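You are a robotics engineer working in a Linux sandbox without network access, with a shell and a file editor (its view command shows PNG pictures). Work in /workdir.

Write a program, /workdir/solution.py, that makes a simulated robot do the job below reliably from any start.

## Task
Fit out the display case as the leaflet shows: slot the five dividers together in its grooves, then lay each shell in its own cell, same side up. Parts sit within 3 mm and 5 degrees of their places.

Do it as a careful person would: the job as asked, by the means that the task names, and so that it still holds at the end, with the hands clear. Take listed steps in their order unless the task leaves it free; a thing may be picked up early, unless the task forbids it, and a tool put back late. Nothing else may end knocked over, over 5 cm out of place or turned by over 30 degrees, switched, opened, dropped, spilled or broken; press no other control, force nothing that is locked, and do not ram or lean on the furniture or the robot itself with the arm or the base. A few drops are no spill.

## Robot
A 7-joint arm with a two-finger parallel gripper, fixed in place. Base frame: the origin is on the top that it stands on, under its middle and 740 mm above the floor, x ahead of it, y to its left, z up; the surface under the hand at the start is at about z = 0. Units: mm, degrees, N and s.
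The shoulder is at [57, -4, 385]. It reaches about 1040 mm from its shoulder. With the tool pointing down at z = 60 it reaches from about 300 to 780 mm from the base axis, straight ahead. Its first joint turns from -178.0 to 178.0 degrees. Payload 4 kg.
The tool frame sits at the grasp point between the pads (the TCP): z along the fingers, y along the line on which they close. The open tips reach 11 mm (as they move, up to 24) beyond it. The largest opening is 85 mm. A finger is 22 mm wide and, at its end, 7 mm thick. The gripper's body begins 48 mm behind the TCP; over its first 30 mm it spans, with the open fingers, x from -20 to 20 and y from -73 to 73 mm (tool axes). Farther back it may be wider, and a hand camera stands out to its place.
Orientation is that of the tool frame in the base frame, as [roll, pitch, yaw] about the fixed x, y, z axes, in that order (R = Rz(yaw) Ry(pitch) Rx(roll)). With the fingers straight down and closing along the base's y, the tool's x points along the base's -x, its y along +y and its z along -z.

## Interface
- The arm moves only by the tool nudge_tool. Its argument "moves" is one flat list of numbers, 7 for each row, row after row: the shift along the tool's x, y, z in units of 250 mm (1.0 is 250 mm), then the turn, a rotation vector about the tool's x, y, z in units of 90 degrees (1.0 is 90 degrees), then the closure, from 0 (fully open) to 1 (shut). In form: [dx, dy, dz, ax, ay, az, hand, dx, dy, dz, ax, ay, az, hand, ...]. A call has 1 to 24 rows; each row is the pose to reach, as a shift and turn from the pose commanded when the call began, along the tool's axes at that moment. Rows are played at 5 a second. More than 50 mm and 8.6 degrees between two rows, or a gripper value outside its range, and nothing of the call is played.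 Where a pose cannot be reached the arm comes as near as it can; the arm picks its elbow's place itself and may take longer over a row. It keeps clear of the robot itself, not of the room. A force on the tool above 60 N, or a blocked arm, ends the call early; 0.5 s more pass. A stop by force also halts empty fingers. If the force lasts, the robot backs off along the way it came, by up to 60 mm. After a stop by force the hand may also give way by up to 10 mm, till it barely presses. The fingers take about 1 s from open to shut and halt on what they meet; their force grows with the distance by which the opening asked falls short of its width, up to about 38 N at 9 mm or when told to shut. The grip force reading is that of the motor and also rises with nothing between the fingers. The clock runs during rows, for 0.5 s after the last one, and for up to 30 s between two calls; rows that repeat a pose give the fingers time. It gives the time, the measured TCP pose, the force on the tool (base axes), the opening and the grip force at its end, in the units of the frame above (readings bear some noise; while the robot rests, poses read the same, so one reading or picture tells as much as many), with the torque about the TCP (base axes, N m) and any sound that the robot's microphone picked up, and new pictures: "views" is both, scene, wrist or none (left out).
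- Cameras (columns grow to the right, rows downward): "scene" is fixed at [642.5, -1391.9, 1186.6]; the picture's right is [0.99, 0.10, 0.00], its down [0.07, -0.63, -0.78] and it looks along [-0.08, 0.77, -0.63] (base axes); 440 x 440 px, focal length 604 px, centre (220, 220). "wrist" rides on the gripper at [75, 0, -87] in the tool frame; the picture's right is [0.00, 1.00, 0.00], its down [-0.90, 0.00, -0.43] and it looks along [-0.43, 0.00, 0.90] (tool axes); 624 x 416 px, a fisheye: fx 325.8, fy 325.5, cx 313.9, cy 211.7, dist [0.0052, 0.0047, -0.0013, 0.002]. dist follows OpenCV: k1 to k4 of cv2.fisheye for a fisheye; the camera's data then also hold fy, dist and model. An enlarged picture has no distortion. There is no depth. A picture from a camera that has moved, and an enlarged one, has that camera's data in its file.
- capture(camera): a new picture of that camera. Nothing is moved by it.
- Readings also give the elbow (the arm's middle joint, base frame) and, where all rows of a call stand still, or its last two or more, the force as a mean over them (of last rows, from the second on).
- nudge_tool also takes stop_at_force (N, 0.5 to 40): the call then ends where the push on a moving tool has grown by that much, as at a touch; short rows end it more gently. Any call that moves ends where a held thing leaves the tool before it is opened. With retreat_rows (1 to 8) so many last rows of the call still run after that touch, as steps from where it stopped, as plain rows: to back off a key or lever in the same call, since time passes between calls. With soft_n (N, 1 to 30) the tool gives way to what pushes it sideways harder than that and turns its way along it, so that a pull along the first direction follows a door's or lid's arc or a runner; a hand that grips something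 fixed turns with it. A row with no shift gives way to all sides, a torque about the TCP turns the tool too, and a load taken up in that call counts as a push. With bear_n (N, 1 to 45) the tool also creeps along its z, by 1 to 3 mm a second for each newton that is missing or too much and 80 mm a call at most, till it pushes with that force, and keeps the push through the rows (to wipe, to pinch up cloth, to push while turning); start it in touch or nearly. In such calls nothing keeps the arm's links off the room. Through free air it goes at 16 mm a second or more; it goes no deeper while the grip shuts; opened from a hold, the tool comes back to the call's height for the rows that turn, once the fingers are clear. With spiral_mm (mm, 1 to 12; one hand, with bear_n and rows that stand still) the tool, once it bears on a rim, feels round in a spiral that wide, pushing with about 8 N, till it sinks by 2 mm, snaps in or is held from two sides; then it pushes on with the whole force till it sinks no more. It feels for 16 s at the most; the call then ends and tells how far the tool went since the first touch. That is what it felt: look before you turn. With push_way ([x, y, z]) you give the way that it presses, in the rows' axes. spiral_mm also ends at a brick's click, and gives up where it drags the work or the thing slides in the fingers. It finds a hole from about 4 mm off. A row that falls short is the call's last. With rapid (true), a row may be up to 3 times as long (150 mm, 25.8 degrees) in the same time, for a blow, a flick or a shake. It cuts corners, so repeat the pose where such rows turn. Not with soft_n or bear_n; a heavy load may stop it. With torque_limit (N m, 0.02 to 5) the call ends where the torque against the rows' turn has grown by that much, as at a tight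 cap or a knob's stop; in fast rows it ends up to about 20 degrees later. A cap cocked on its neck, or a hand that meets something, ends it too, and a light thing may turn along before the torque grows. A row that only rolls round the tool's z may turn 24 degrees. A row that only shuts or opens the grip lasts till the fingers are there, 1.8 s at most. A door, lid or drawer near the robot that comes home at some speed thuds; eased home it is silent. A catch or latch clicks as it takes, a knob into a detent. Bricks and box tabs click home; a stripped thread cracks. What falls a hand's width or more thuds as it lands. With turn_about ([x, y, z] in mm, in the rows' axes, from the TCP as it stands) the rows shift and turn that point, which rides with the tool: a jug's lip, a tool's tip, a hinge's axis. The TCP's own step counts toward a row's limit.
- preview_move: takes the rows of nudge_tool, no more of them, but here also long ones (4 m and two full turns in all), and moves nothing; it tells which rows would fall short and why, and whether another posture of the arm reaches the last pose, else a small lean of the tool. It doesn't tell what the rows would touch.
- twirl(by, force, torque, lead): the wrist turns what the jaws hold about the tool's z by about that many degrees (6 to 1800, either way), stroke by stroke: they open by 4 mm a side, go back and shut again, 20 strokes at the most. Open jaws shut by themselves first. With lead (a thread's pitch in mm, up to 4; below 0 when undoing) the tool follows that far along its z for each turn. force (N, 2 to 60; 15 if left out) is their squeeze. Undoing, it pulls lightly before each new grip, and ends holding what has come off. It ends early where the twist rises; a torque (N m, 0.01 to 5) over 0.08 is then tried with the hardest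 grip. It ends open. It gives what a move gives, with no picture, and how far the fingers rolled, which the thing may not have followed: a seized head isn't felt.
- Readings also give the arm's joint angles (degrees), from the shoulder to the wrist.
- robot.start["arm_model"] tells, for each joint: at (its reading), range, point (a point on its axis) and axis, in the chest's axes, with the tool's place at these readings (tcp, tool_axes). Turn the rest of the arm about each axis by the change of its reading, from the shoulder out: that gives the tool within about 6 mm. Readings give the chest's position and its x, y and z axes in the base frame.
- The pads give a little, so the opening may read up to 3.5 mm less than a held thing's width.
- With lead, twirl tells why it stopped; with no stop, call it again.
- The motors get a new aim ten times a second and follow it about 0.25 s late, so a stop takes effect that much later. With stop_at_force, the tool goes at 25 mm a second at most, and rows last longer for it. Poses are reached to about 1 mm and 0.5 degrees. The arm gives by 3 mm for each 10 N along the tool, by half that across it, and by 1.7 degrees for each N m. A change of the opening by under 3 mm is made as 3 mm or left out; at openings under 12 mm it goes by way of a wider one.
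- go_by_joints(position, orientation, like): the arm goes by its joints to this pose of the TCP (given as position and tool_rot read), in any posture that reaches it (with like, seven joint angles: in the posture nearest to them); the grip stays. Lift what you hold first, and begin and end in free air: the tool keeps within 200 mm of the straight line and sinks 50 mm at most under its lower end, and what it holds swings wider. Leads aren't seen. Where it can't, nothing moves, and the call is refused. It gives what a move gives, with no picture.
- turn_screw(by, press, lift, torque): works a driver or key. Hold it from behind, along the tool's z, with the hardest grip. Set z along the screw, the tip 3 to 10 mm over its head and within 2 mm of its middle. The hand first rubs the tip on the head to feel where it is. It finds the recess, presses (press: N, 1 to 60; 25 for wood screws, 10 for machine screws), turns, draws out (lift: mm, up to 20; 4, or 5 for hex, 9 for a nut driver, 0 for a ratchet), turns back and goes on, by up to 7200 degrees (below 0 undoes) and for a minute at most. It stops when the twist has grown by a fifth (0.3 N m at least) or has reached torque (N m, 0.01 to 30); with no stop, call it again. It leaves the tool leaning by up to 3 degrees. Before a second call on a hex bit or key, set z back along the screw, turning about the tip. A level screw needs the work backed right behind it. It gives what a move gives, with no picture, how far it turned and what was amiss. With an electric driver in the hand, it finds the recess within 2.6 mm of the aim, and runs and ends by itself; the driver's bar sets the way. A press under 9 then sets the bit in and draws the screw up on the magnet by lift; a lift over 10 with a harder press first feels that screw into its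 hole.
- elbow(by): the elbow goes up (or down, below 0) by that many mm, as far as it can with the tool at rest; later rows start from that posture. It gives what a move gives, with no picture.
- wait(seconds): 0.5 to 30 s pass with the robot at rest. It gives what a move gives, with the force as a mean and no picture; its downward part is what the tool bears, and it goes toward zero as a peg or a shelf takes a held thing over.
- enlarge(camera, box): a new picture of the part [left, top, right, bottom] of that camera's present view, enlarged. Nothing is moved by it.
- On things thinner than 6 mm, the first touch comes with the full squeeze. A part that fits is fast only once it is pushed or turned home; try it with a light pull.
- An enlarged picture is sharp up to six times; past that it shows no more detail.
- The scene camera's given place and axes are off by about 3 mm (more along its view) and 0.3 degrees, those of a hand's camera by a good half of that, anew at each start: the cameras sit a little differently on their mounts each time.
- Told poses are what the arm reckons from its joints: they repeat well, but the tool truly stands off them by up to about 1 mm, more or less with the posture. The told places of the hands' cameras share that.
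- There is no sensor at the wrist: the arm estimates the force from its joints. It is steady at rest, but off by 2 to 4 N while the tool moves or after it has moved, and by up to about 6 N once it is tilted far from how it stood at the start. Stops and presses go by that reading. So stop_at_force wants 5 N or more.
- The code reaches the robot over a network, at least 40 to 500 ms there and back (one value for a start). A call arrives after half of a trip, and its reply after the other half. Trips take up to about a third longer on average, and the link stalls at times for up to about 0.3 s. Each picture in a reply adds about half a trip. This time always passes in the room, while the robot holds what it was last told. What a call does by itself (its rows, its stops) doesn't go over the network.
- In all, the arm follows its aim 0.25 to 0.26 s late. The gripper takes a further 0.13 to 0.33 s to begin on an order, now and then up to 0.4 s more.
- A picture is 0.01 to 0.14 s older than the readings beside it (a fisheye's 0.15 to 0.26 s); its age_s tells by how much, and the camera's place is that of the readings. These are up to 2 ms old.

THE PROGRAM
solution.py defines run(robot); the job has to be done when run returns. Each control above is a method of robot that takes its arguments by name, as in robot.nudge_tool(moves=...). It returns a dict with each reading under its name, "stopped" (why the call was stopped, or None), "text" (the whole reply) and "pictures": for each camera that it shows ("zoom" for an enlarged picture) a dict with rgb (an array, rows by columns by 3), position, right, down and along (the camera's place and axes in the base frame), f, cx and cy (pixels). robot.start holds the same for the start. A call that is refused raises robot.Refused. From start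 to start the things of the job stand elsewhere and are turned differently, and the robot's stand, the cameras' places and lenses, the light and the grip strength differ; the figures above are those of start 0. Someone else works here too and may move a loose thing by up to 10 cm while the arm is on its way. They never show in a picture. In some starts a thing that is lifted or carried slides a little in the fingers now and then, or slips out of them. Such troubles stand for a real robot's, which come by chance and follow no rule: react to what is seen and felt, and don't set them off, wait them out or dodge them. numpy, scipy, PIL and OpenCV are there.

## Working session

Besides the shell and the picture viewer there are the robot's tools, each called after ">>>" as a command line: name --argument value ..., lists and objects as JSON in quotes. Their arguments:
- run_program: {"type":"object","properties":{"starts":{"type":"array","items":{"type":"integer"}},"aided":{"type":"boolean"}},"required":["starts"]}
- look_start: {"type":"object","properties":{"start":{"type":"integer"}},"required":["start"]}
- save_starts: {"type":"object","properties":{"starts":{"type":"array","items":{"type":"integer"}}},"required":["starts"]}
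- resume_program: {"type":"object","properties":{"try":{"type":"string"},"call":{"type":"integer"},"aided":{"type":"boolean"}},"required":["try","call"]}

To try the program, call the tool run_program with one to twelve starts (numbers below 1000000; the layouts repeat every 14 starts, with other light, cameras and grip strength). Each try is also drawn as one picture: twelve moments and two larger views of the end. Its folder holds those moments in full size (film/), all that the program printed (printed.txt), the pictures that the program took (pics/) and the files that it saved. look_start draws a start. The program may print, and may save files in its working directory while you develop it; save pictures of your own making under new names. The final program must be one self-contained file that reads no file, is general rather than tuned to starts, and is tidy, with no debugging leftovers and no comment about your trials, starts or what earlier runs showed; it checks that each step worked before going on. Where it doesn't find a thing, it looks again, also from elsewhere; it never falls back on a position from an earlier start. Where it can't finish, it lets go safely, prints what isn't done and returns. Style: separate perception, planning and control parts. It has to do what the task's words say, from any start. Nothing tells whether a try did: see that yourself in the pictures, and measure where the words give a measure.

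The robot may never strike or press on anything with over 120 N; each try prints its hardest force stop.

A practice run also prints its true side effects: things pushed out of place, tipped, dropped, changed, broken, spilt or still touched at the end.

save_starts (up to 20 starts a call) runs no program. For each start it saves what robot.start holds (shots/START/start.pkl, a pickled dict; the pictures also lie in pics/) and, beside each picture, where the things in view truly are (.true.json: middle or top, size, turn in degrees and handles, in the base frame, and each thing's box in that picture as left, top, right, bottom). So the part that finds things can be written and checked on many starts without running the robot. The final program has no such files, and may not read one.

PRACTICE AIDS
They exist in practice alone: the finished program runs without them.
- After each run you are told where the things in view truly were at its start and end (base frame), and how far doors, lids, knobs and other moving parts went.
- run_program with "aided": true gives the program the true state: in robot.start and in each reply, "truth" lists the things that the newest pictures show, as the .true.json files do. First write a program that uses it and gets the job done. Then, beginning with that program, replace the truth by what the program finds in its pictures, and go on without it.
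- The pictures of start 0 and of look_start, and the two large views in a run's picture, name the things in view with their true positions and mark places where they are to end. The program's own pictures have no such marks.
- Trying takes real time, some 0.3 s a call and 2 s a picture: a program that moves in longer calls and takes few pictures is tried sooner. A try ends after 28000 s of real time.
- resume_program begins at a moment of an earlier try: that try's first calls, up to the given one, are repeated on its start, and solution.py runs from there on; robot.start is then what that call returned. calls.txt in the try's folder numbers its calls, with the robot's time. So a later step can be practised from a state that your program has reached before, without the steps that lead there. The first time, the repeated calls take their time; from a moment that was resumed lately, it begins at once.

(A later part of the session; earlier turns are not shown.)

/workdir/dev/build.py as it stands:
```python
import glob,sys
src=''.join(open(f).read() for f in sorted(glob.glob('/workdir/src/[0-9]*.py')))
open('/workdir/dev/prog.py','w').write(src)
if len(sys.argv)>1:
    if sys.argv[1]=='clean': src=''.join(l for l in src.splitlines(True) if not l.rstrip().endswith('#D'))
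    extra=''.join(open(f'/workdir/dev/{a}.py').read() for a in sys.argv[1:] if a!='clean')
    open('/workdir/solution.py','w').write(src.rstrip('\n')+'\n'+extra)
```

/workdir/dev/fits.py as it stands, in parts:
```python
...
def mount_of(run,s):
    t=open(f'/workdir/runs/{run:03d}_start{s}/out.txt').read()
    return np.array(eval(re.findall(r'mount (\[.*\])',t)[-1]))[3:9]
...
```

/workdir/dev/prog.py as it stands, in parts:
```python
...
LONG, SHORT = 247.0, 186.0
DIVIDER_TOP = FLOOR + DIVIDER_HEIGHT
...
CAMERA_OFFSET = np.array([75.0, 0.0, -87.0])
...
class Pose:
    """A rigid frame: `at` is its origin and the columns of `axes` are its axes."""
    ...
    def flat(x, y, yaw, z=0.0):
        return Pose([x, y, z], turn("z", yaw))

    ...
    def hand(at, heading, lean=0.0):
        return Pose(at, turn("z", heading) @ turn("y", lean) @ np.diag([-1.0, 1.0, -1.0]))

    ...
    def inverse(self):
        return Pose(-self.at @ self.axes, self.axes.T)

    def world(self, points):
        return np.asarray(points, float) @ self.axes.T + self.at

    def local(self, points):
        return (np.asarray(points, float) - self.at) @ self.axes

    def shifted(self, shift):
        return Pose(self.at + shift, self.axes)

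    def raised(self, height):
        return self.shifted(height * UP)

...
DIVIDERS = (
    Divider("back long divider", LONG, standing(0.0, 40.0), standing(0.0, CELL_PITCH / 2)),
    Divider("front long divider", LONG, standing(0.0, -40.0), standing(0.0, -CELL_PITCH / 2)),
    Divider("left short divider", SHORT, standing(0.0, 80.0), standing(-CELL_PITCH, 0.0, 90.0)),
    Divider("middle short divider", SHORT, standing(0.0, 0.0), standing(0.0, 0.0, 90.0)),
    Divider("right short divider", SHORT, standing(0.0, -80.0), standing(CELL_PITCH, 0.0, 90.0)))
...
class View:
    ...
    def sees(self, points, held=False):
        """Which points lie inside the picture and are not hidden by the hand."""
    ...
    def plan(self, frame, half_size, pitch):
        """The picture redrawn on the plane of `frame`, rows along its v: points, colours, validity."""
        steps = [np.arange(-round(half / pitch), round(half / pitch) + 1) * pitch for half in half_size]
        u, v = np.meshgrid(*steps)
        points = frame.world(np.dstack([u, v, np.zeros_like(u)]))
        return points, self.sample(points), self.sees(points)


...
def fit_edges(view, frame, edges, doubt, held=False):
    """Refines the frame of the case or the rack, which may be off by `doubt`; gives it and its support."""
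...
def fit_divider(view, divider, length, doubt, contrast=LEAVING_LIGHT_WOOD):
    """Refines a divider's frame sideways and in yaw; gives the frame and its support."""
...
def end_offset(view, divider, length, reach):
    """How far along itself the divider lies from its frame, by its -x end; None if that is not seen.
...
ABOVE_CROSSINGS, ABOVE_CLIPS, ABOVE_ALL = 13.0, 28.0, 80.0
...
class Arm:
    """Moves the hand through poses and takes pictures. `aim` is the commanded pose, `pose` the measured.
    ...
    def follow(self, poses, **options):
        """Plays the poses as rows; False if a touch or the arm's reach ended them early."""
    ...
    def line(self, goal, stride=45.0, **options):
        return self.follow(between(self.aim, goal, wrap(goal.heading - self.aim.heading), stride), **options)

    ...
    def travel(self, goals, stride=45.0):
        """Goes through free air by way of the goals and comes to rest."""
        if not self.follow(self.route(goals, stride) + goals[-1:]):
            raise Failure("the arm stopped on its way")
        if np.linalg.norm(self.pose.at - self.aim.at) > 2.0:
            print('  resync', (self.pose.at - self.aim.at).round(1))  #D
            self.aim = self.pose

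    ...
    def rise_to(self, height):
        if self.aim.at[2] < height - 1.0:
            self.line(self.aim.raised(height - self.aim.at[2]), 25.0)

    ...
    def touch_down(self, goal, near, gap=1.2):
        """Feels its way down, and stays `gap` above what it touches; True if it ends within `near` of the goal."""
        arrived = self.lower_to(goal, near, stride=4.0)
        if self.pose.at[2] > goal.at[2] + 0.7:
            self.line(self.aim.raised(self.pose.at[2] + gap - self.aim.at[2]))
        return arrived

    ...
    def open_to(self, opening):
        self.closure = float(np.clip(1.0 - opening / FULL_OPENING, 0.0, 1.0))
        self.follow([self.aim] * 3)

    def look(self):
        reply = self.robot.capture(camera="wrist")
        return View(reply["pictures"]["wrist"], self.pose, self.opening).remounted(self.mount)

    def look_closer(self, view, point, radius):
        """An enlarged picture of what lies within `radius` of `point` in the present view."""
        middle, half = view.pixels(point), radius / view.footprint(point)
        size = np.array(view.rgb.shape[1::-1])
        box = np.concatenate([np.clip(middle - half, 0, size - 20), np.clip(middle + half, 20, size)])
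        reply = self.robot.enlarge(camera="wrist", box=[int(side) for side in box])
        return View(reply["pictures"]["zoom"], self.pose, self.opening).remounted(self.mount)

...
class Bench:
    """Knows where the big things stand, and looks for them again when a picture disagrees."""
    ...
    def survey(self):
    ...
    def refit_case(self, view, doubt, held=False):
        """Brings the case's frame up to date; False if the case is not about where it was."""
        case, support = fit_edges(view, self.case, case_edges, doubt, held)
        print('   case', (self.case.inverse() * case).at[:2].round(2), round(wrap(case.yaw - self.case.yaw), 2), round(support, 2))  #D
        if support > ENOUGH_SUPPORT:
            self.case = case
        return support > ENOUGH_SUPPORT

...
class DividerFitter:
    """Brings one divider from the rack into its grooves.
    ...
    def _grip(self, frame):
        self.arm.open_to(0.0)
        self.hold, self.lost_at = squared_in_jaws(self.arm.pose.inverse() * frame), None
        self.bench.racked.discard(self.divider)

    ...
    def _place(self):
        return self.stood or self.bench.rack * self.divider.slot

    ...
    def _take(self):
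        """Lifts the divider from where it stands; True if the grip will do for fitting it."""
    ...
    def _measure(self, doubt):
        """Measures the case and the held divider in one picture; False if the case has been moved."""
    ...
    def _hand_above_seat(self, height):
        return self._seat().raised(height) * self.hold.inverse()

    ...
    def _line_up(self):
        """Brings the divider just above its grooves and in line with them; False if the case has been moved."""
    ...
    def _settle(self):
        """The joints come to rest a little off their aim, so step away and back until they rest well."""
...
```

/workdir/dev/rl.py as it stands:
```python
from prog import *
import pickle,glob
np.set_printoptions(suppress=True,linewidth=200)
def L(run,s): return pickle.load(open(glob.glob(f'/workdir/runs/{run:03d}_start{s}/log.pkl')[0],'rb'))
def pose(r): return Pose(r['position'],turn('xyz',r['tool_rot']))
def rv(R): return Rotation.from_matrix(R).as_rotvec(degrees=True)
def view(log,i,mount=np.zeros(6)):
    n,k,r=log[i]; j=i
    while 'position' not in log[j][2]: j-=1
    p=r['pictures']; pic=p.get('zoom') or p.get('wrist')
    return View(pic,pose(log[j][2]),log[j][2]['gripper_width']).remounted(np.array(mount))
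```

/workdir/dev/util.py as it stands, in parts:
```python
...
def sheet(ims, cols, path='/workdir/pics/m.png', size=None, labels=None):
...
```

```bash
cd /workdir/dev; cat > exp1.py <<'E'

OFFS = [(-0.7, -0.3), (0.0, -0.3), (-0.7, 0.3), (-1.4, 0.0), (0.7, 0.0)]
def _run(robot):
    arm = Arm(robot); h0 = arm.aim; F = Pose.flat(0, 0, h0.heading)
    for al, ac in OFFS:
        base = h0.shifted(F.world([al, ac, 0.0])); print('OFF', al, ac)
        for h in (25, 23, 21.5, 20, 18.5, 17, 15.5, 14, 17, 20, 23, 27):
            g = base.raised(h - 25.0); arm.follow([g] * 3)
            print(h, F.local(arm.pose.at - h0.raised(h - 25.0).at).round(1), F.local(arm.force).round(1))
            if h in (25, 14, 27): arm.look()
E
python3 build.py harness exp1
```

```text
(no output)
```

>>> resume_program --try "027_start414" --call 151

```text
start 414: the program ran to its end; ended at 333 s after 75 calls; force stops 0; side effects: short slat1 is still touched; picture: runs/028_start414/film.png
truly, at the start (base frame, mm): display case middle [480.0, -86.0, 20.0], turned -45.0 degrees; long divider middle [219.0, 115.0, 19.0], turned -28.0 degrees; long divider middle [257.0, 186.0, 19.0], turned -28.0 degrees; short divider middle [200.0, 80.0, 19.0], turned -28.0 degrees; short divider middle [238.0, 151.0, 19.0], turned -28.0 degrees; short divider middle [276.0, 221.0, 19.0], turned -28.0 degrees; scallop shell middle [697.0, -236.0, 16.0], turned 29.0 degrees; cockle shell middle [655.0, -369.0, 19.0], turned 44.0 degrees; mussel shell middle [696.0, -147.0, 16.0], turned 53.0 degrees; clam shell middle [654.0, -280.0, 16.0], turned 68.0 degrees; whelk shell middle [786.0, -238.0, 18.0], turned 27.0 degrees; snail shell middle [564.0, -279.0, 19.0],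 turned 20.0 degrees; turret shell middle [699.0, -325.0, 16.0], turned 55.0 degrees; periwinkle shell middle [741.0, -193.0, 18.0], turned 40.0 degrees; urchin shell middle [608.0, -235.0, 18.0], turned 31.0 degrees; tiger cowrie shell middle [743.0, -282.0, 18.0], turned 66.0 degrees
truly, at the end (base frame, mm): display case middle [480.0, -86.0, 20.0], turned -45.0 degrees; long divider middle [470.0, -97.0, 30.0], turned -45.0 degrees; long divider middle [513.0, -53.0, 30.0], turned -45.0 degrees; short divider middle [200.0, 80.0, 19.0], turned -28.0 degrees; short divider middle [490.0, -76.0, 43.0], turned 45.0 degrees; short divider middle [448.0, -32.0, 28.0], turned 45.0 degrees; scallop shell middle [697.0, -236.0, 16.0], turned 29.0 degrees; cockle shell middle [655.0, -369.0, 19.0], turned 44.0 degrees; mussel shell middle [696.0, -147.0, 16.0], turned 53.0 degrees; clam shell middle [654.0, -280.0, 16.0], turned 68.0 degrees; whelk shell middle [786.0, -238.0, 18.0], turned 27.0 degrees; snail shell middle [564.0, -279.0, 19.0], turned 20.0 degrees; turret shell middle [699.0, -325.0, 16.0], turned 55.0 degrees; periwinkle shell middle [741.0, -193.0, 18.0], turned 40.0 degrees; urchin shell middle [608.0, -235.0, 18.0], turned 31.0 degrees; tiger cowrie shell middle [743.0, -282.0, 18.0], turned 66.0 degrees
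[73 331s] 23 [ 0.5  0.4 -0.1] [-2.9  0.6 -1. ]
[74 332s] 27 [ 0.7  0.6 -0.3] [-1.2  1.2 -0.6]
```

```bash
cd /workdir; cut -d']' -f2- runs/028_start414/out.txt | tr -s ' ' | paste -sd' ' | sed 's/OFF/\nOFF/g'; cd dev; cat > z1.py <<'E'
from fits import *
log=L(28,414); ii=[i for i,(n,k,r) in enumerate(log) if n=='capture'][:9]
sheet([view(log,i).rgb for i in ii],3,labels=ii)
E
python3 z1.py
```

```text
 
OFF -0.7 -0.3  25 [-0.1 0.1 0. ] [0.3 0.6 0.9]  23 [-0.8 -0.5 -0.1] [-0.2 0.5 1.9]  21.5 [-0.6 0. 0.2] [ 0.1 -0. 2.3]  20 [-0.4 0. 1.2] [0.1 0.4 4.1]  18.5 [-0. -0.1 1.7] [0.1 0.5 5.2]  17 [-0. -0.3 1.6] [-0.2 0.5 5.9]  15.5 [-0.1 -0.1 2.2] [ 0.4 -0.3 6.1]  14 [ 0.1 -0.2 2.1] [-0.6 0.6 6.2]  17 [-0.4 0.6 -0.4] [0.5 0.1 0.4]  20 [-0.6 0.1 -0.2] [-0.5 0.9 0. ]  23 [-0.8 -0.1 -0.2] [-1. 0.3 -0.4]  27 [-0.9 -0.1 0.3] [-1.1 -0.1 -0.2]  
OFF 0.0 -0.3  25 [-0.3 -0.6 0.3] [-1.5 0.6 0.1]  23 [-0.1 -0.2 -0.1] [-0.9 0.5 -0.1]  21.5 [-0.1 -0.4 0.2] [-0.7 0. -0.1]  20 [-0.1 -0.3 0.2] [-0.7 0. 0. ]  18.5 [-0. -0.1 0.6] [-0.6 -0.4 0.2]  17 [-0.1 -0.1 0.5] [-0.6 0.1 0.3]  15.5 [-0. -0.3 0.7] [-0.8 0.6 1.4]  14 [ 0.1 -0.3 1.8] [-1.2 1.2 4.9]  17 [-0. -0.1 -0.1] [-0.9 0.5 0.1]  20 [-0.1 -0.1 -0.1] [-1. 1. -0.3]  23 [-0.1 0. -0.5] [-0.8 0.9 0.1]  27 [-0.2 0.2 -0.5] [-1. 1.8 -0.4]  
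OFF -0.7 0.3  25 [-0.8 0.7 0.1] [-0.6 0.9 0.2]  23 [-0.6 0.6 0.3] [-1.1 0.6 0. ]  21.5 [-0.5 0.6 0.3] [-0.9 0.9 0.3]  20 [-0.8 0.4 0.5] [-0.6 0.6 0.4]  18.5 [-0.8 0.4 0.1] [-0.4 0.4 0.5]  17 [-0.7 0.4 0.4] [-0.4 0.2 0.4]  15.5 [-0.8 0.4 0.7] [-0.4 0.7 0.8]  14 [-0.6 0.2 1.9] [-0.8 1.5 5.2]  17 [-0.7 0.4 -0. ] [-0.5 0.4 0.3]  20 [-0.6 0.5 -0.2] [ 0.1 0.1 -0.3]  23 [-0.6 0.4 0.3] [-0.2 0.5 -0.4]  27 [-0.9 0.5 -0.1] [-0.6 0.4 -0.3]  
OFF -1.4 0.0  25 [-1.1 0.2 0.4] [0.1 0.4 0.5]  23 [-1.1 0.4 0.1] [-0.4 0.6 0.6]  21.5 [-1.2 0.4 0.4] [-0.4 -0.1 1.1]  20 [-1. 0.1 0.5] [-1.1 0.2 1. ]  18.5 [-0.7 0.1 0.8] [-0.8 -0.1 1. ]  17 [-1. 0.3 0.8] [-0.7 0. 1. ]  15.5 [-0.9 0.4 0.5] [-0.8 0.3 1. ]  14 [-0.8 0.4 1.8] [ 0.3 -0.7 3.9]  17 [-1.2 0.4 -0.5] [0.5 0.5 0. ]  20 [-1.4 0. 0.1] [-0.7 0.3 0.5]  23 [-1.3 0.4 0.4] [-1. 1. -0.4]  27 [-1.4 0.6 0.4] [ 0.1 0.8 -0.3]  
OFF 0.7 0.0  25 [-0.1 0.4 -0.1] [-1.3 0.6 0.2]  23 [0.4 0.1 0.4] [-2. 0.9 0.4]  21.5 [0.4 0.3 0.7] [-1.4 0.9 0.2]  20 [0.2 0.2 0.7] [-1.3 1.1 0.5]  18.5 [0.1 0.3 0.6] [-1.8 1.1 1. ]  17 [0.1 0.3 0.7] [-1.9 0.8 0.9]  15.5 [0.1 0.4 0.4] [-2. 1.3 2. ]  14 [0.1 0.4 1.7] [-2. 1.3 3.8]  17 [0. 0.3 0.3] [-1.6 0.7 0.6]  20 [ 0.2 -0.1 0.2] [-2. 1.8 0.3]  23 [ 0.5 0.4 -0.1] [-2.9 0.6 -1. ]  27 [ 0.7 0.6 -0.3] [-1.2 1.2 -0.6]
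```

View /workdir/pics/m.png

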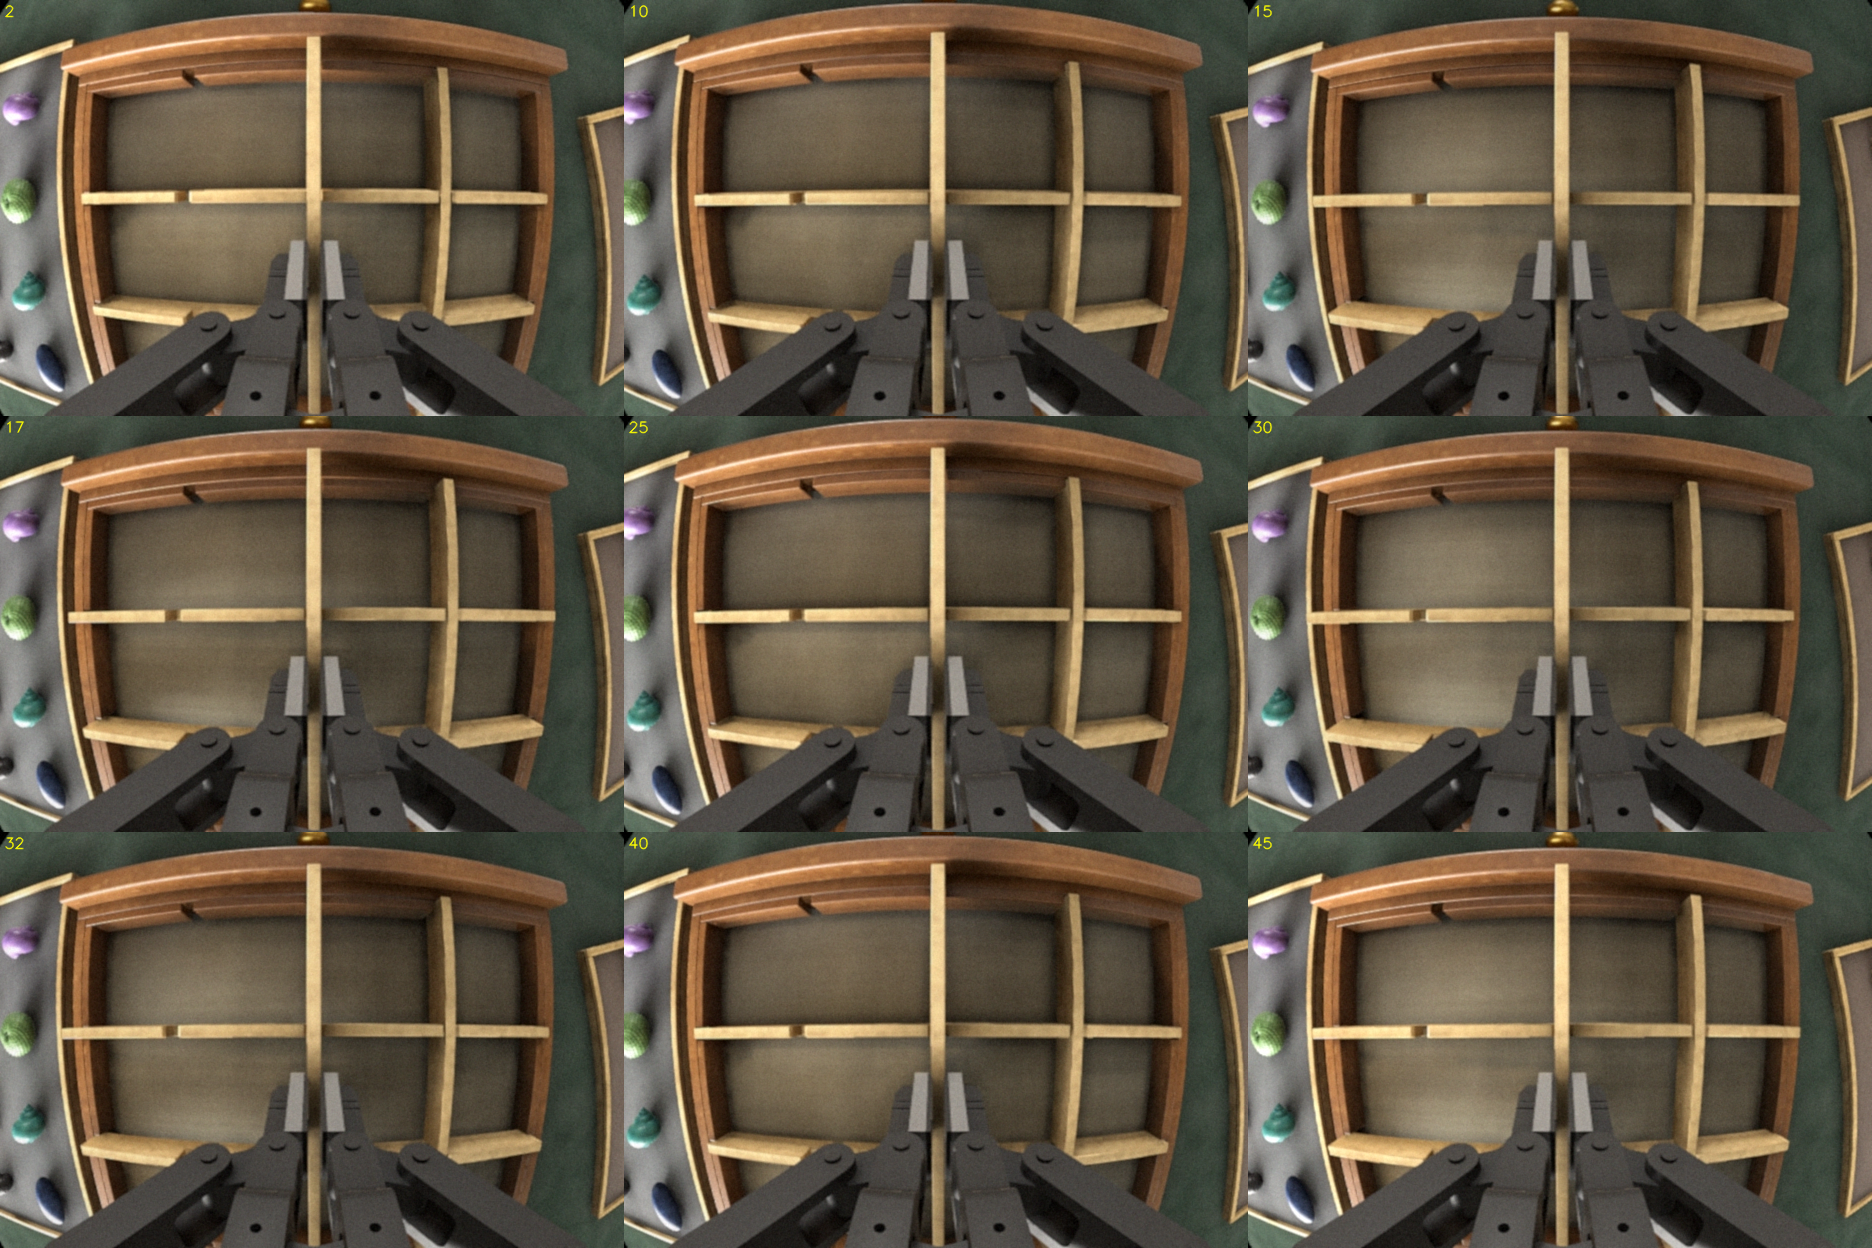

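```bash
cd /workdir/dev; cat > z1.py <<'E'
from fits import *
log=L(27,411); M=mount_of(27,411)
t=open('/workdir/runs/027_start411/out.txt').read(); c=eval(re.search(r'overview \S+ \S+ (\(.*?\))',t)[1]); case=Pose.flat(*c)
ii=[i for i,(n,k,r) in enumerate(log) if n=='capture' and 170<i<330][:12]
ims=[];lab=[]
for i in ii:
    v=view(log,i,M); cs,s=fit_edges(v,case,case_edges,4.0)
    if s<.4: continue
    eye=cs.local(v.camera.at)
    if not v.sees(cs.world([0,92,26])): continue
    im=v.plan(cs*Pose([0,80,25.7]),(25,30),0.125)[1][::-1].copy()*1.2
    for u in (-2.5,2.5): cv2.line(im,(int(200+u*8),0),(int(200+u*8),30),(0,255,255),1)
    cv2.line(im,(0,240-13*8),(30,240-13*8),(0,255,255),1)
    ims.append(im); lab.append(f'{i} {eye.round()}')
sheet(ims[:8],4,labels=lab)
E
python3 z1.py; cat > z3.py <<'E'
import glob,re,sys,numpy as np
for d in sorted(sum([glob.glob(f'/workdir/runs/{int(r):03d}_*') for r in sys.argv[1:]],[])):
    o=d[-3:]
    for l in open(d+'/out.txt'):
        if 'DIVIDER' in l: nm=l.split()[3]; sh='short' in l; o+=(' | '+nm[0] if sh else '')
        if ' held [' in l and sh: x=l.split()[-1]; o+=' '+(x if x=='None' else f'{float(x):.1f}')
        if 'DOWN' in l and sh: o+=' D'+l.split()[3]
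    print(o)
E
python3 z3.py 23 24 27
```

```text
301
303 | l | l -0.4 0.2 -0.3 D0.0 | m | m 2.1 -0.0 -0.2 D12.1 | m -0.3
305
307
401 | l -0.6 -0.1 0.3 D-0.9 | m -0.5 0.3 -0.5 D-0.4 | r | r 0.6 0.3 -0.1 D-0.4
402 | l -0.8 0.1 0.1 -0.1 D-0.4 | m -0.2 0.4 0.0 D-0.3 | r | r 0.8 -0.2 -0.2 -0.1 D-0.1
403 | l | l 1.8 -0.2 -0.1 -0.1 D6.9 | m -0.2 0.3 -0.0 -0.2 D-0.6 | r | r 1.0 -0.1 0.1 D-0.3
404 | l -0.5 0.2 0.2 -0.5 D-0.3 | m -0.5 | m -4.4 4.2 -0.3 -0.2 D-0.1 | r
405 | l 0.2 0.1 -0.0 -0.0 D0.1 | m | m 1.4 -0.8 0.1 0.1 D0.1 | r | r 0.5 -0.3 -0.0 D-0.3
406 | l -0.3 0.6 0.0 D-0.1 | m 0.7 -0.2 -0.1 D0.1 | r | r 1.4 -0.2 0.3 -0.0 D0.1
407 | l 0.2 -0.3 -0.1 D-0.4 | m -0.8 0.2 -0.3 0.3 0.0 D-0.1 | r | r 0.2 0.3 -0.4 0.1 0.3 D0.2
408 | l 0.0 0.2 -0.4 D-0.1 | m -1.7 1.9 -0.0 -0.3 D0.3 | r | r 0.8 -0.2 0.2 D-0.1
409 | l -0.4 0.2 0.2 D-1.1 | m -0.0 0.2 -0.3 D-0.6 | r | r 1.4 -0.5 0.3 D-0.4
410 | l -0.4 0.2 -0.1 D-0.5 | m 0.3 -0.2 0.1 0.3 D1.9 | r | r 0.9 0.5 -0.1 -0.2 -0.2 D-0.3
411 | l -0.3 | l -0.5 | l -0.8 | l -0.4 | l -0.4 | l 0.1 0.2 -0.3 D-1.5 | m -0.4 0.1 0.0 0.2 -0.1 D-1.8 | r | r 0.3 | r 1.8 | r 0.8 | r 1.2 | r 1.2 | r 1.1 | r 1.5
412 | l -0.7 0.2 -0.2 D9.9 | m -0.0 -0.5 0.1 0.4 D0.4
402 | l -0.1 -0.3 -0.0 D-1.6 | m 0.1 -0.2 0.0 0.2 D-0.4 | r | r 0.4 -0.4 -0.1 0.1 D0.1
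404 | l 1.0 0.0 -0.4 D2.5 | m -0.8 0.3 0.2 -0.1 -0.6 D0.1 | r | r 2.2 0.1 0.0 0.2 -0.3 0.1 D4.9
411 | l -0.4 0.1 -0.4 D-1.2 | m -0.2 -0.2 0.8 D-1.0 | r | r 0.4 0.7 -0.1 -0.0 D-1.0
412 | l -0.4 -0.1 0.0 D0.5 | m 0.0 0.3 -0.3 D0.4 | r | r 0.8 -0.0 0.1 0.0 D0.3
413 | l -0.2 0.2 -0.2 -0.1 0.1 D0.1 | m -2.7 2.2 -0.1 0.0 -0.2 0.0 D0.0 | r | r -0.0 -0.2 -0.1 0.3 D-0.2
414 | l -1.0 0.2 -0.4 D-1.8 | m 1.2 -0.1 -1.4 | mTraceback (most recent call last):
  File "/workdir/dev/z1.py", line 15, in <module>
    sheet(ims[:8],4,labels=lab)
    ~~~~~^^^^^^^^^^^^^^^^^^^^^^
  File "/workdir/dev/util.py", line 7, in sheet
    h=max(i.shape[0] for i in ims); w=max(i.shape[1] for i in ims)
ValueError: max() iterable argument is empty
```

View /workdir/pics/m.png

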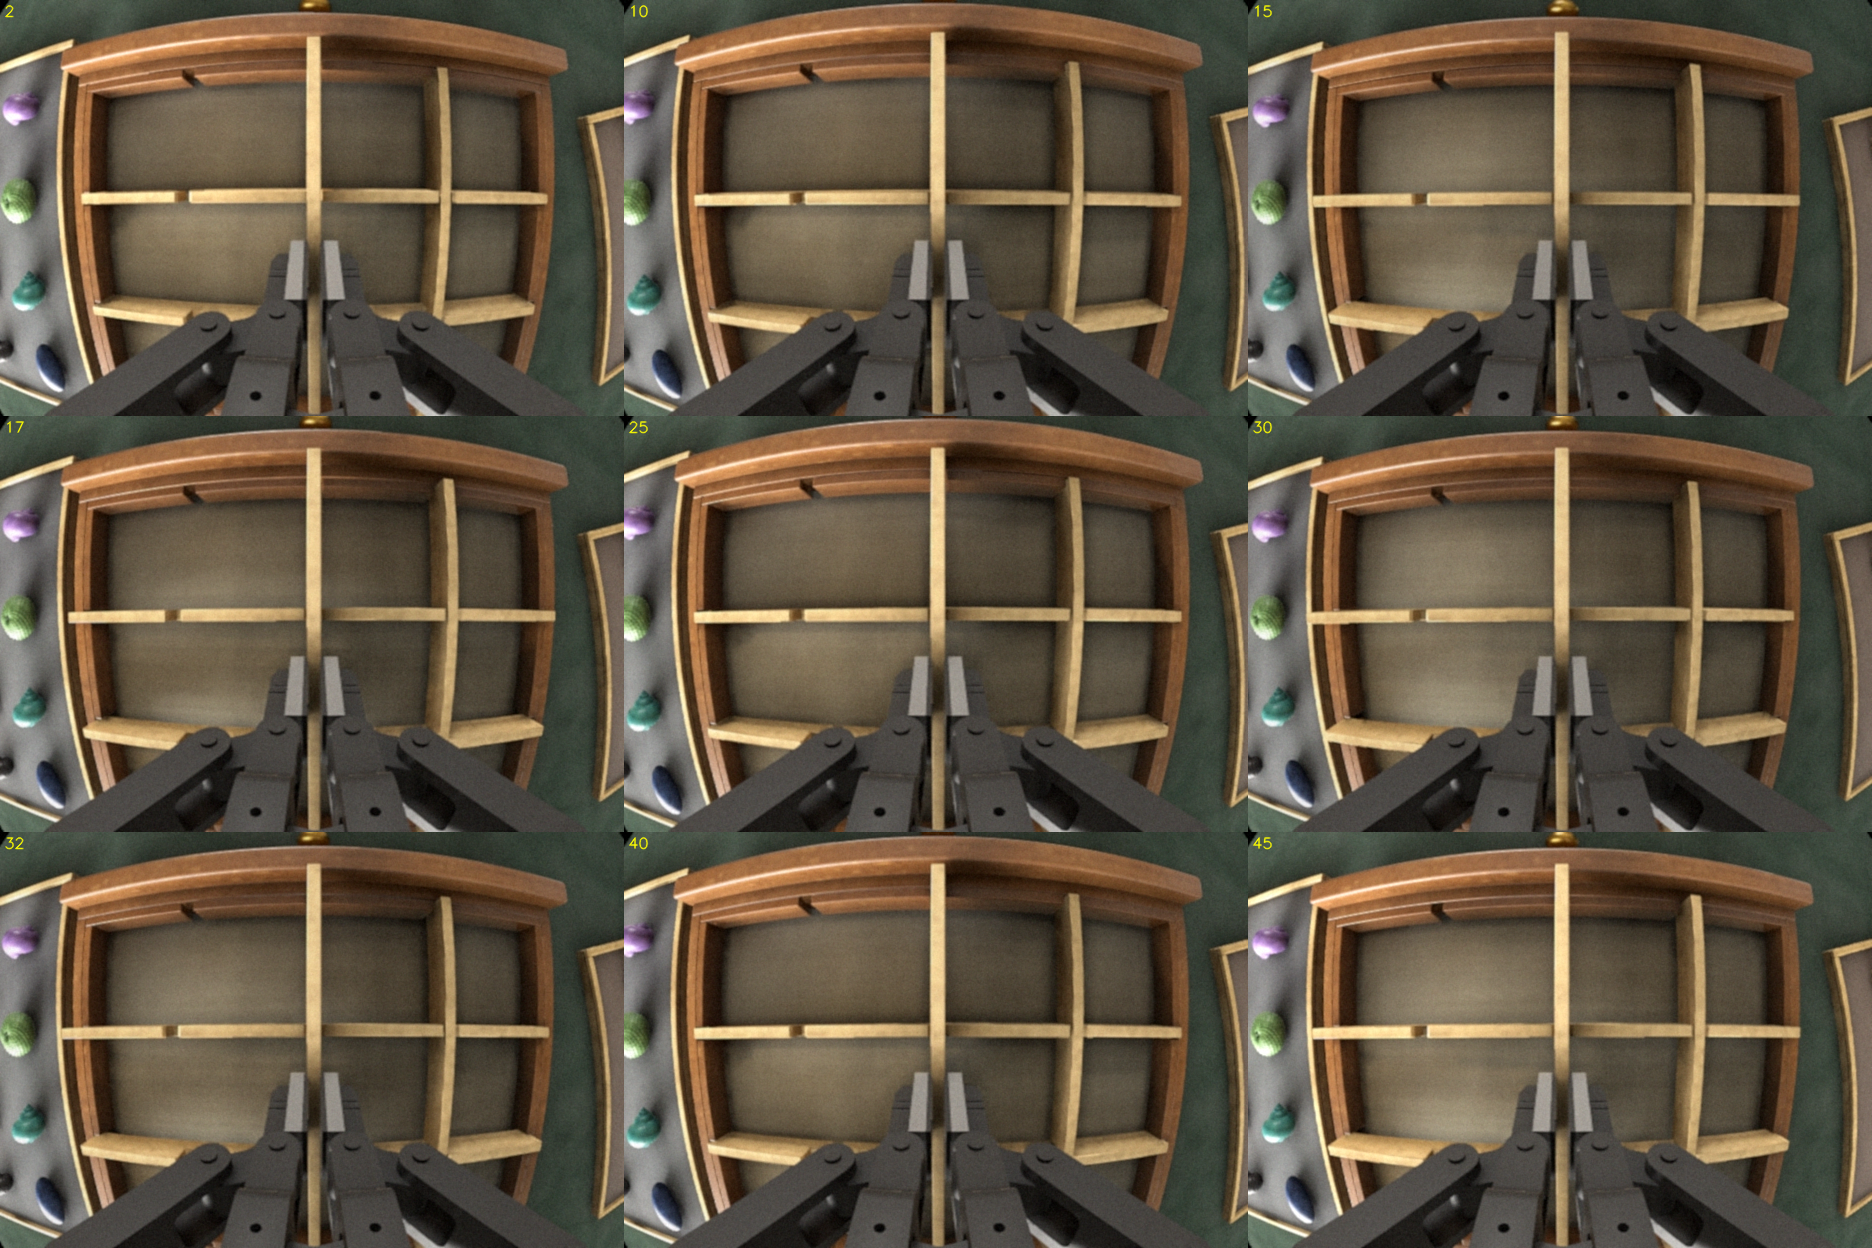

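```bash
cd /workdir/dev; grep overview /workdir/runs/027_start411/out.txt | head -4 | cut -c1-120; cat > z1.py <<'E'
from fits import *
log=L(27,411); M=mount_of(27,411)
t=open('/workdir/runs/027_start411/out.txt').read(); c=eval(re.findall(r'overview \S+ \S+ (\(.*?\))',t)[-1]); case=Pose.flat(*c)
ii=[i for i,(n,k,r) in enumerate(log) if n=='capture' and 170<i<700 and k['camera']=='wrist']
ims=[];lab=[]
for i in ii:
    v=view(log,i,M); eye=case.local(v.camera.at)
    if not v.sees(case.world([0,92,26])) or abs(eye[0])>45 or eye[2]>260: continue
    cs,s=fit_edges(v,case,case_edges,4.0)
    if s<.4: continue
    im=v.plan(cs*Pose([0,80,25.7]),(25,30),0.125)[1][::-1].copy()*1.2
    for u in (-2.5,2.5): cv2.line(im,(int(200+u*8),0),(int(200+u*8),30),(0,255,255),1)
    cv2.line(im,(0,240-13*8),(30,240-13*8),(0,255,255),1)
    ims.append(im); lab.append(f'{i} {eye.round()}')
print(lab); sheet(ims[:4],4,labels=lab)
E
python3 z1.py
```

```text
[7 17s] overview 0.79 0.51 (467.0, -59.0, -48.2) (251.0, 171.0, -48.4) (680.0, -256.0, -46.0) (-252.0, 160.0, 4.3)
[262 384s] overview 0.67 0.92 (467.0, -60.0, -48.0) (249.0, 168.0, -48.1) (677.0, -256.0, -45.0) (-252.0, 158.0, 4.3)
['278 [-36.  13. 165.]', '300 [ 13. 121. 165.]', '307 [-28.  61. 188.]', '319 [-28.  60. 188.]', '340 [ 34.  60. 188.]', '352 [ 32.  61. 188.]', '444 [ 45.   1. 166.]', '451 [-28.   1. 188.]', '464 [-28.   1. 189.]', '485 [ 33.   0. 188.]', '541 [ 17. -34. 179.]', '548 [-29. -60. 188.]', '560 [-29. -61. 188.]', '572 [-28. -60. 188.]', '593 [ 33. -61. 189.]', '622 [-28.  61. 188.]', '626 [ 33.  62. 188.]', '638 [-28.   1. 189.]', '642 [ 32.   1. 188.]', '654 [-28. -61. 189.]', '658 [ 33. -60. 188.]']
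```

View /workdir/pics/m.png

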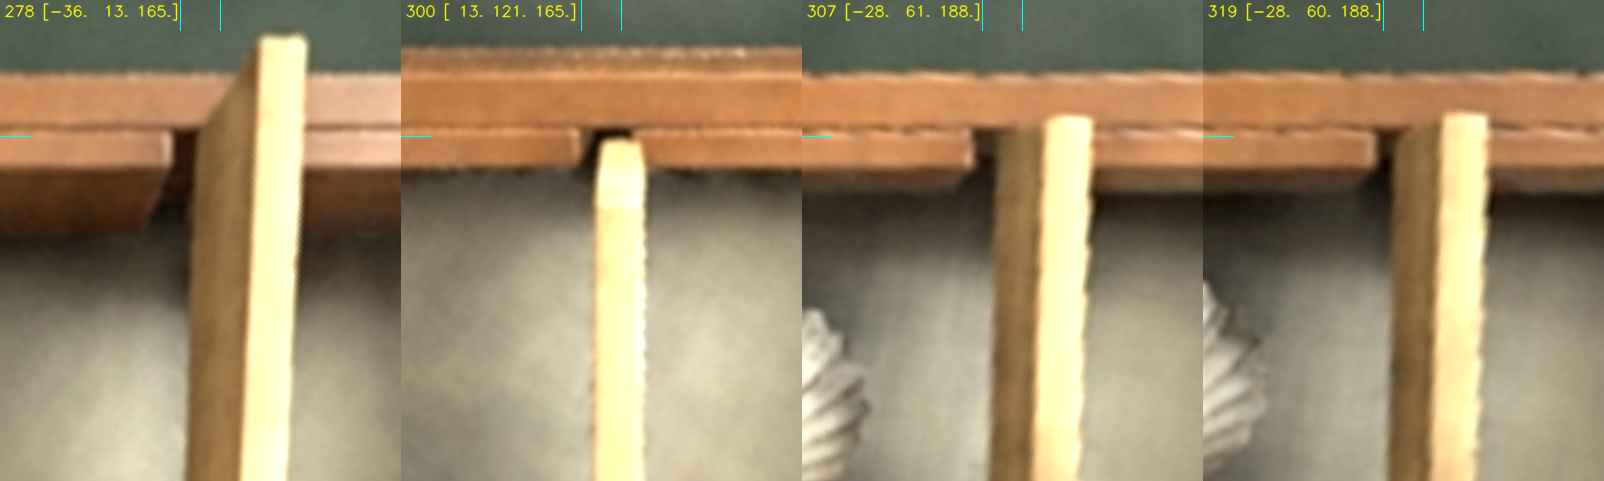

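```bash
cd /workdir/dev; cat > z4.py <<'E'
from fits import *
import glob,sys
A=[]
for d in sorted(sum([glob.glob(f'/workdir/runs/{int(r):03d}_*') for r in sys.argv[1:]],[])):
    run,s=int(d.split('/')[-1][:3]),int(d.split('start')[1]); t=open(d+'/out.txt').read()
    if not t.rstrip().endswith('] done'): continue
    log=L(run,s); M=mount_of(run,s); case=Pose.flat(*eval(re.findall(r'overview \S+ \S+ (\(.*?\))',t)[-1]))
    ii=[i for i,(n,k,r) in enumerate(log) if n=='capture' and k['camera']=='wrist'][-12:]
    R=[[] for _ in DIVIDERS]
    for i in ii:
        v=view(log,i,M); cs,sup=fit_edges(v,case,case_edges,4.0)
        if sup<.5: continue
        case=cs
        for k,dv in enumerate(DIVIDERS):
            f,sp=fit_divider(v,cs*dv.seat,dv.length,1.0); e=(cs*dv.seat).inverse()*f
            if sp>.6: R[k].append([e.at[1],np.radians(e.yaw)*dv.length/2])
    m=np.array([np.median(r,0) if r else [np.nan]*2 for r in R]); sd=np.array([np.std(r,0)[0] if r else np.nan for r in R]); A.append(m)
    print(s,m[:,0].round(2),m[:,1].round(2),sd.round(2),re.findall(r'seated \S+ \[\S+ +(\S+)',t)[-5:])
print(np.nanmean(A,0).T.round(2),np.nanstd(A,0).T.round(2))
E
python3 z4.py 24 27
```

```text
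401 [0.23 0.41 0.05 0.35 0.39] [ 0.15 -0.09 -0.1   0.01 -0.37] [0.12 0.13 0.19 0.18 0.18] ['0.62', '0.23', '0.26', '0.21', '0.49']
403 [-0.03  0.33  0.05 -0.07 -0.24] [-0.03 -0.13 -0.44 -0.34 -0.32] [0.13 0.14 0.09 0.19 0.13] ['0.7', '0.23', '0.5', '0.93', '0.31']
405 [-0.32  0.14 -0.17 -0.18 -0.13] [ 0.01 -0.37 -0.12 -0.09 -0.26] [0.07 0.14 0.16 0.2  0.15] ['0.09', '0.16', '0.86', '0.34', '0.33']
406 [0.43 0.55 0.06 0.14 0.  ] [-0.03 -0.07 -0.12 -0.09  0.15] [0.1  0.06 0.19 0.19 0.23] ['0.07', '0.11', '0.54', '0.76', '0.53']
407 [-0.24  0.09 -0.25 -0.16 -0.42] [ 0.14  0.26 -0.09  0.39  0.09] [0.17 0.22 0.16 0.24 0.17] ['0.5', '0.37', '0.62', '0.98', '0.23']
408 [ 0.07  0.48 -0.56 -0.22 -0.48] [ 0.43 -0.03  0.02  0.2  -0.03] [0.1  0.12 0.16 0.22 0.19] ['0.16', '0.12', '0.46', '0.37', '0.2']
409 [ 0.18  0.43 -0.06 -0.11 -0.11] [-0.05 -0.06  0.07  0.28  0.31] [0.07 0.14 0.11 0.17 0.15] ['0.15', '0.19', '0.19', '0.67', '0.36']
410 [-0.1   0.47 -0.29 -0.25 -0.3 ] [ 0.01 -0.05  0.06  0.06 -0.04] [0.1  0.16 0.1  0.23 0.25] ['0.73', '0.52', '0.91', '0.34', '0.81']
402 [ 0.06  0.45 -0.33 -0.24 -0.28] [-0.01 -0.1   0.07  0.01 -0.13] [0.14 0.13 0.34 0.26 0.33] ['0.33', '0.54', '0.17', '0.41', '0.02']
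404 [0.24 0.61 0.35 0.38 0.32] [-0.01 -0.05 -0.1  -0.07  0.14] [0.09 0.16 0.19 0.19 0.14] ['0.39', '0.19', '0.39', '0.06', '0.81']
413 [0.03 0.3  0.38 0.35 0.32] [-0.12 -0.14  0.05  0.01  0.05] [0.11 0.12 0.16 0.26 0.24] ['0.01', '0.45', '0.16', '0.', '0.8']
[[ 0.05  0.39 -0.07 -0.   -0.08]
 [ 0.05 -0.08 -0.06  0.03 -0.04]] [[0.21 0.15 0.27 0.24 0.29]
 [0.14 0.14 0.14 0.19 0.2 ]]
```

```bash
cd /workdir/dev; cat > exp2.py <<'E'

def _run(robot):
    arm = Arm(robot); bench = Bench(arm); bench.case = Pose.flat(467.0, -59.0, -48.2); bench.rack = Pose.flat(251.0, 171.0, -48.4)
    arm.rise_to(150); arm.open_to(85)
    def shot(p, heading, lean, dist, r):
        h = Pose.hand([0, 0, 0], heading, lean); axis = h.axes @ np.array([-0.43, 0, 0.9])
        h = h.shifted(p - dist * axis - h.world(CAMERA_OFFSET)); arm.travel([h.raised(60), h]); v = arm.look(); arm.look_closer(v, p, r); arm.travel([h.raised(60)])
    c, k = bench.case, bench.rack
    shot(c.world([0, 30.5, 30]), c.yaw - 90, 25.5, 150, 20)
    shot(c.world([0, 30.5, 25]), c.yaw - 90, -10, 170, 20)
    shot(c.world([-61, 30.5, 30]), c.yaw - 90, 25.5, 150, 20)
    shot(c.world([0, 91, 20]), c.yaw - 90, 55, 190, 20)
    shot(k.world([30.5, 0, 15]), k.yaw - 90, -10, 170, 20)
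E
python3 build.py harness exp2; grep -n "DIVIDER middle" /workdir/runs/027_start411/out.txt; sed -n 136,142p /workdir/runs/027_start411/calls.txt
```

```text
58:[145 204s] DIVIDER middle short divider (-5.0, 20.0) [0. 0. 0.]
136 185.0 s nudge_tool
137 186.7 s nudge_tool
138 186.8 s capture
139 187.1 s preview_move
140 189.6 s nudge_tool
141 198.3 s go_by_joints
142 201.6 s nudge_tool
```

>>> resume_program --try "027_start411" --call 142

```text
start 411: the program ran to its end; ended at 228 s after 21 calls; force stops 0; side effects: none; picture: runs/029_start411/film.png
truly, at the start (base frame, mm): display case middle [455.0, -71.0, 20.0], turned -48.0 degrees; long divider middle [218.0, 140.0, 19.0], turned -48.0 degrees; long divider middle [278.0, 193.0, 19.0], turned -48.0 degrees; short divider middle [189.0, 113.0, 19.0], turned -48.0 degrees; short divider middle [248.0, 166.0, 19.0], turned -48.0 degrees; short divider middle [308.0, 220.0, 19.0], turned -48.0 degrees; scallop shell middle [697.0, -236.0, 16.0], turned 29.0 degrees; cockle shell middle [655.0, -369.0, 19.0], turned 44.0 degrees; mussel shell middle [696.0, -147.0, 16.0], turned 53.0 degrees; clam shell middle [654.0, -280.0, 16.0], turned 68.0 degrees; whelk shell middle [786.0, -238.0, 18.0], turned 27.0 degrees; snail shell middle [564.0, -279.0, 19.0], turned 20.0 degrees; turret shell middle [699.0, -325.0, 16.0], turned 55.0 degrees; periwinkle shell middle [741.0, -193.0, 18.0], turned 40.0 degrees; urchin shell middle [608.0, -235.0, 18.0], turned 31.0 degrees; tiger cowrie shell middle [743.0, -282.0, 18.0], turned 66.0 degrees
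truly, at the end (base frame, mm): display case middle [455.0, -71.0, 20.0], turned -48.0 degrees; long divider middle [444.0, -81.0, 19.0], turned -48.0 degrees; long divider middle [489.0, -40.0, 19.0], turned -48.0 degrees; short divider middle [189.0, 113.0, 19.0], turned -48.0 degrees; short divider middle [248.0, 166.0, 19.0], turned -48.0 degrees; short divider middle [426.0, -16.0, 19.0], turned 42.0 degrees; scallop shell middle [697.0, -236.0, 16.0], turned 29.0 degrees; cockle shell middle [655.0, -369.0, 19.0], turned 44.0 degrees; mussel shell middle [696.0, -147.0, 16.0], turned 53.0 degrees; clam shell middle [654.0, -280.0, 16.0], turned 68.0 degrees; whelk shell middle [786.0, -238.0, 18.0], turned 27.0 degrees; snail shell middle [564.0, -279.0, 19.0], turned 20.0 degrees; turret shell middle [699.0, -325.0, 16.0], turned 55.0 degrees; periwinkle shell middle [741.0, -193.0, 18.0], turned 40.0 degrees; urchin shell middle [608.0, -235.0, 18.0], turned 31.0 degrees; tiger cowrie shell middle [743.0, -282.0, 18.0], turned 66.0 degrees
```

```bash
cd /workdir/dev; cat > z1.py <<'E'
from fits import *
log=L(29,411); ii=[i for i,(n,k,r) in enumerate(log) if n=='enlarge']
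sheet([view(log,i).rgb for i in ii],3,size=480,labels=ii); print(ii)
E
python3 z1.py
```

```text
[4, 8, 12, 16, 20]
```

View /workdir/pics/m.png

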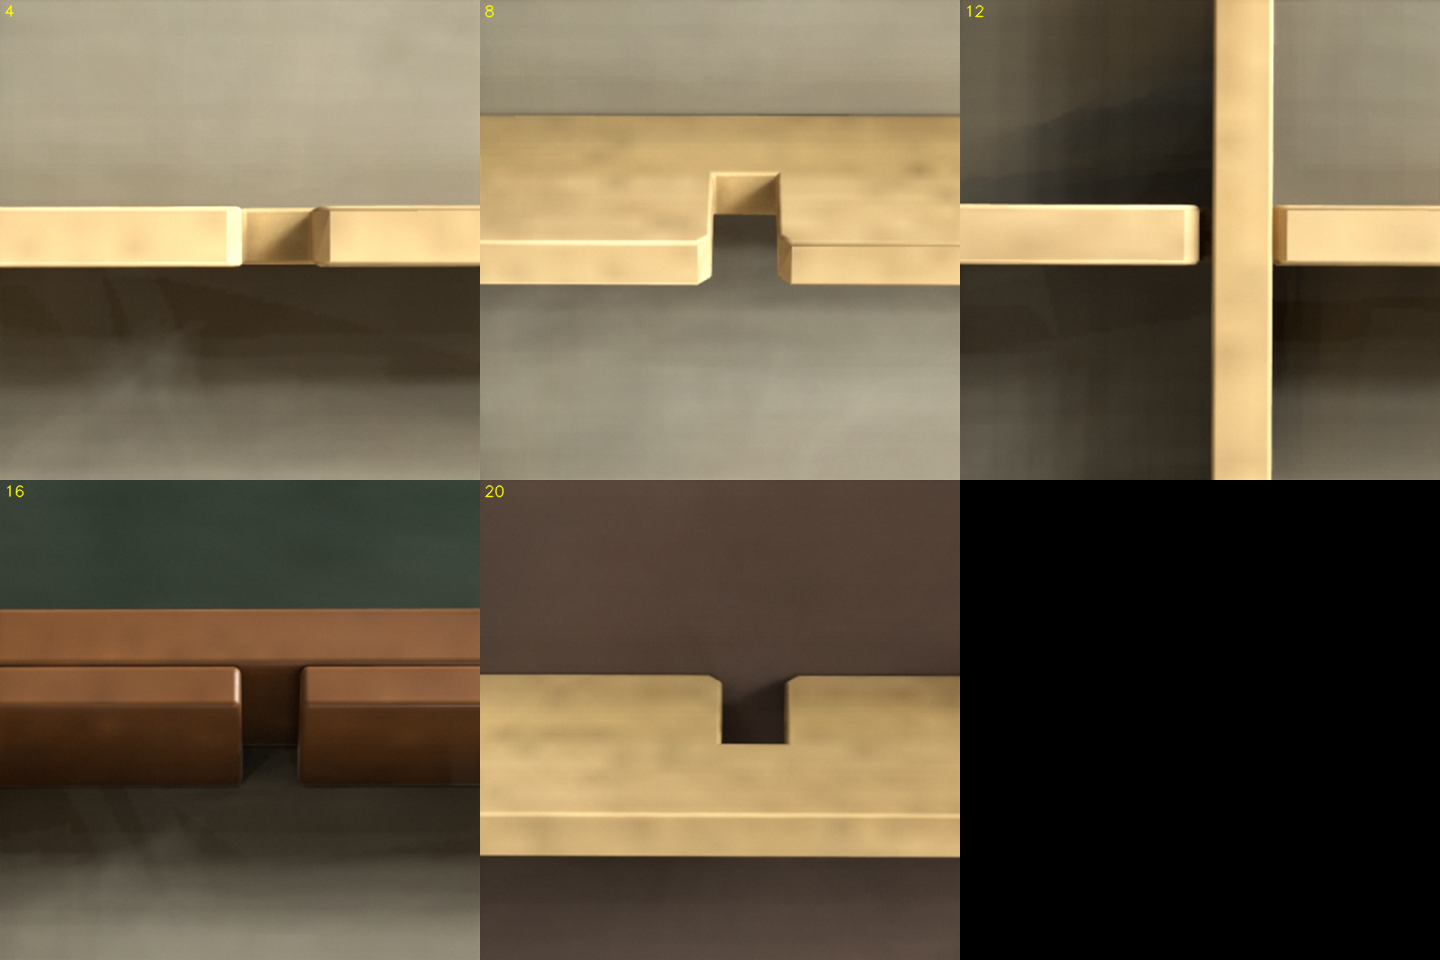

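```bash
cd /workdir/dev; cat > exp3.py <<'E'

def _run(robot):
    bench = Bench(Arm(robot)); bench.survey(); arm = bench.arm
    f = DividerFitter(bench, DIVIDERS[3]); f._take()
    level = Pose.flat(*bench.case.at[:2], f._place().yaw, DIVIDER_TOP + ABOVE_ALL) * f.hold.inverse()
    arm.travel([level, f._hand_above_seat(ABOVE_ALL)]); f._measure(2.0)
    seat0 = f._seat
    T = [(0, 0, 0), (0, .7, 0), (0, 1.0, 0), (0, 1.3, 0), (0, -1.0, 0), (0, -1.3, 0), (1.2, 0, 0), (-1.2, 0, 0), (1.8, 0, 0), (-1.8, 0, 0), (0, .6, .6)]
    T = [(t, 0) for t in T] + [(t, 1) for t in [(0, 0, 0), (0, 1.3, 0), (0, -1.3, 0), (0, 1.8, 0), (0, .9, .9), (0, -.9, .9), (0, 0, 1.3), (1.8, 0, 0), (-1.8, 0, 0), (1.5, 1.2, 0)]]
    for (al, ac, en), mode in T:
        f._seat = seat0
        place = seat0() * Pose([0, 12, 17.7]); hand = place * f.hold.inverse()
        arm.travel([hand.raised(12)]); arm.touch_down(hand.raised(-3), 9, 0.0); arm.open_to(17); arm.travel([hand]); f._grip(place); arm.travel([hand.raised(7)])
        f._line_up()
        f._seat = lambda: seat0() * Pose.flat(al, ac, np.degrees(en / 93))
        f._settle(); hand = arm.aim.raised(-25.0); S = seat0(); c0 = bench.case
        e0 = S.inverse() * arm.pose * f.hold
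        if mode == 0: ok = arm.follow([hand.raised(h) for h in (21, 17, 13, 11, 11)], stop_at_force=15.0)
        else:
            hs = np.linspace(19, 11, 21)
            ok = arm.follow([hand.raised(21)] + [hand.raised(h).shifted(1.2 * min(1, k / 3, (20 - k) / 2) * S.axes @ [np.cos(k * np.pi / 3), np.sin(k * np.pi / 3), 0]) for k, h in enumerate(hs)] + [hand.raised(11)], stop_at_force=15.0)
        e1 = S.inverse() * arm.pose * f.hold; v = arm.look(); off = end_offset(v, arm.pose * f.hold, SHORT, 20.0); bench.refit_case(v, 1.0, True)
        print('TRIAL', (al, ac, en), mode, ok, e0.at[:2].round(1), round(e0.yaw * 1.62, 1), e1.at.round(1), arm.force[2], off and round(off, 1), (c0.inverse() * bench.case).at[:2].round(1))
        arm.line(hand.raised(32), 8.0)
E
python3 build.py harness exp3
```

```text
(no output)
```

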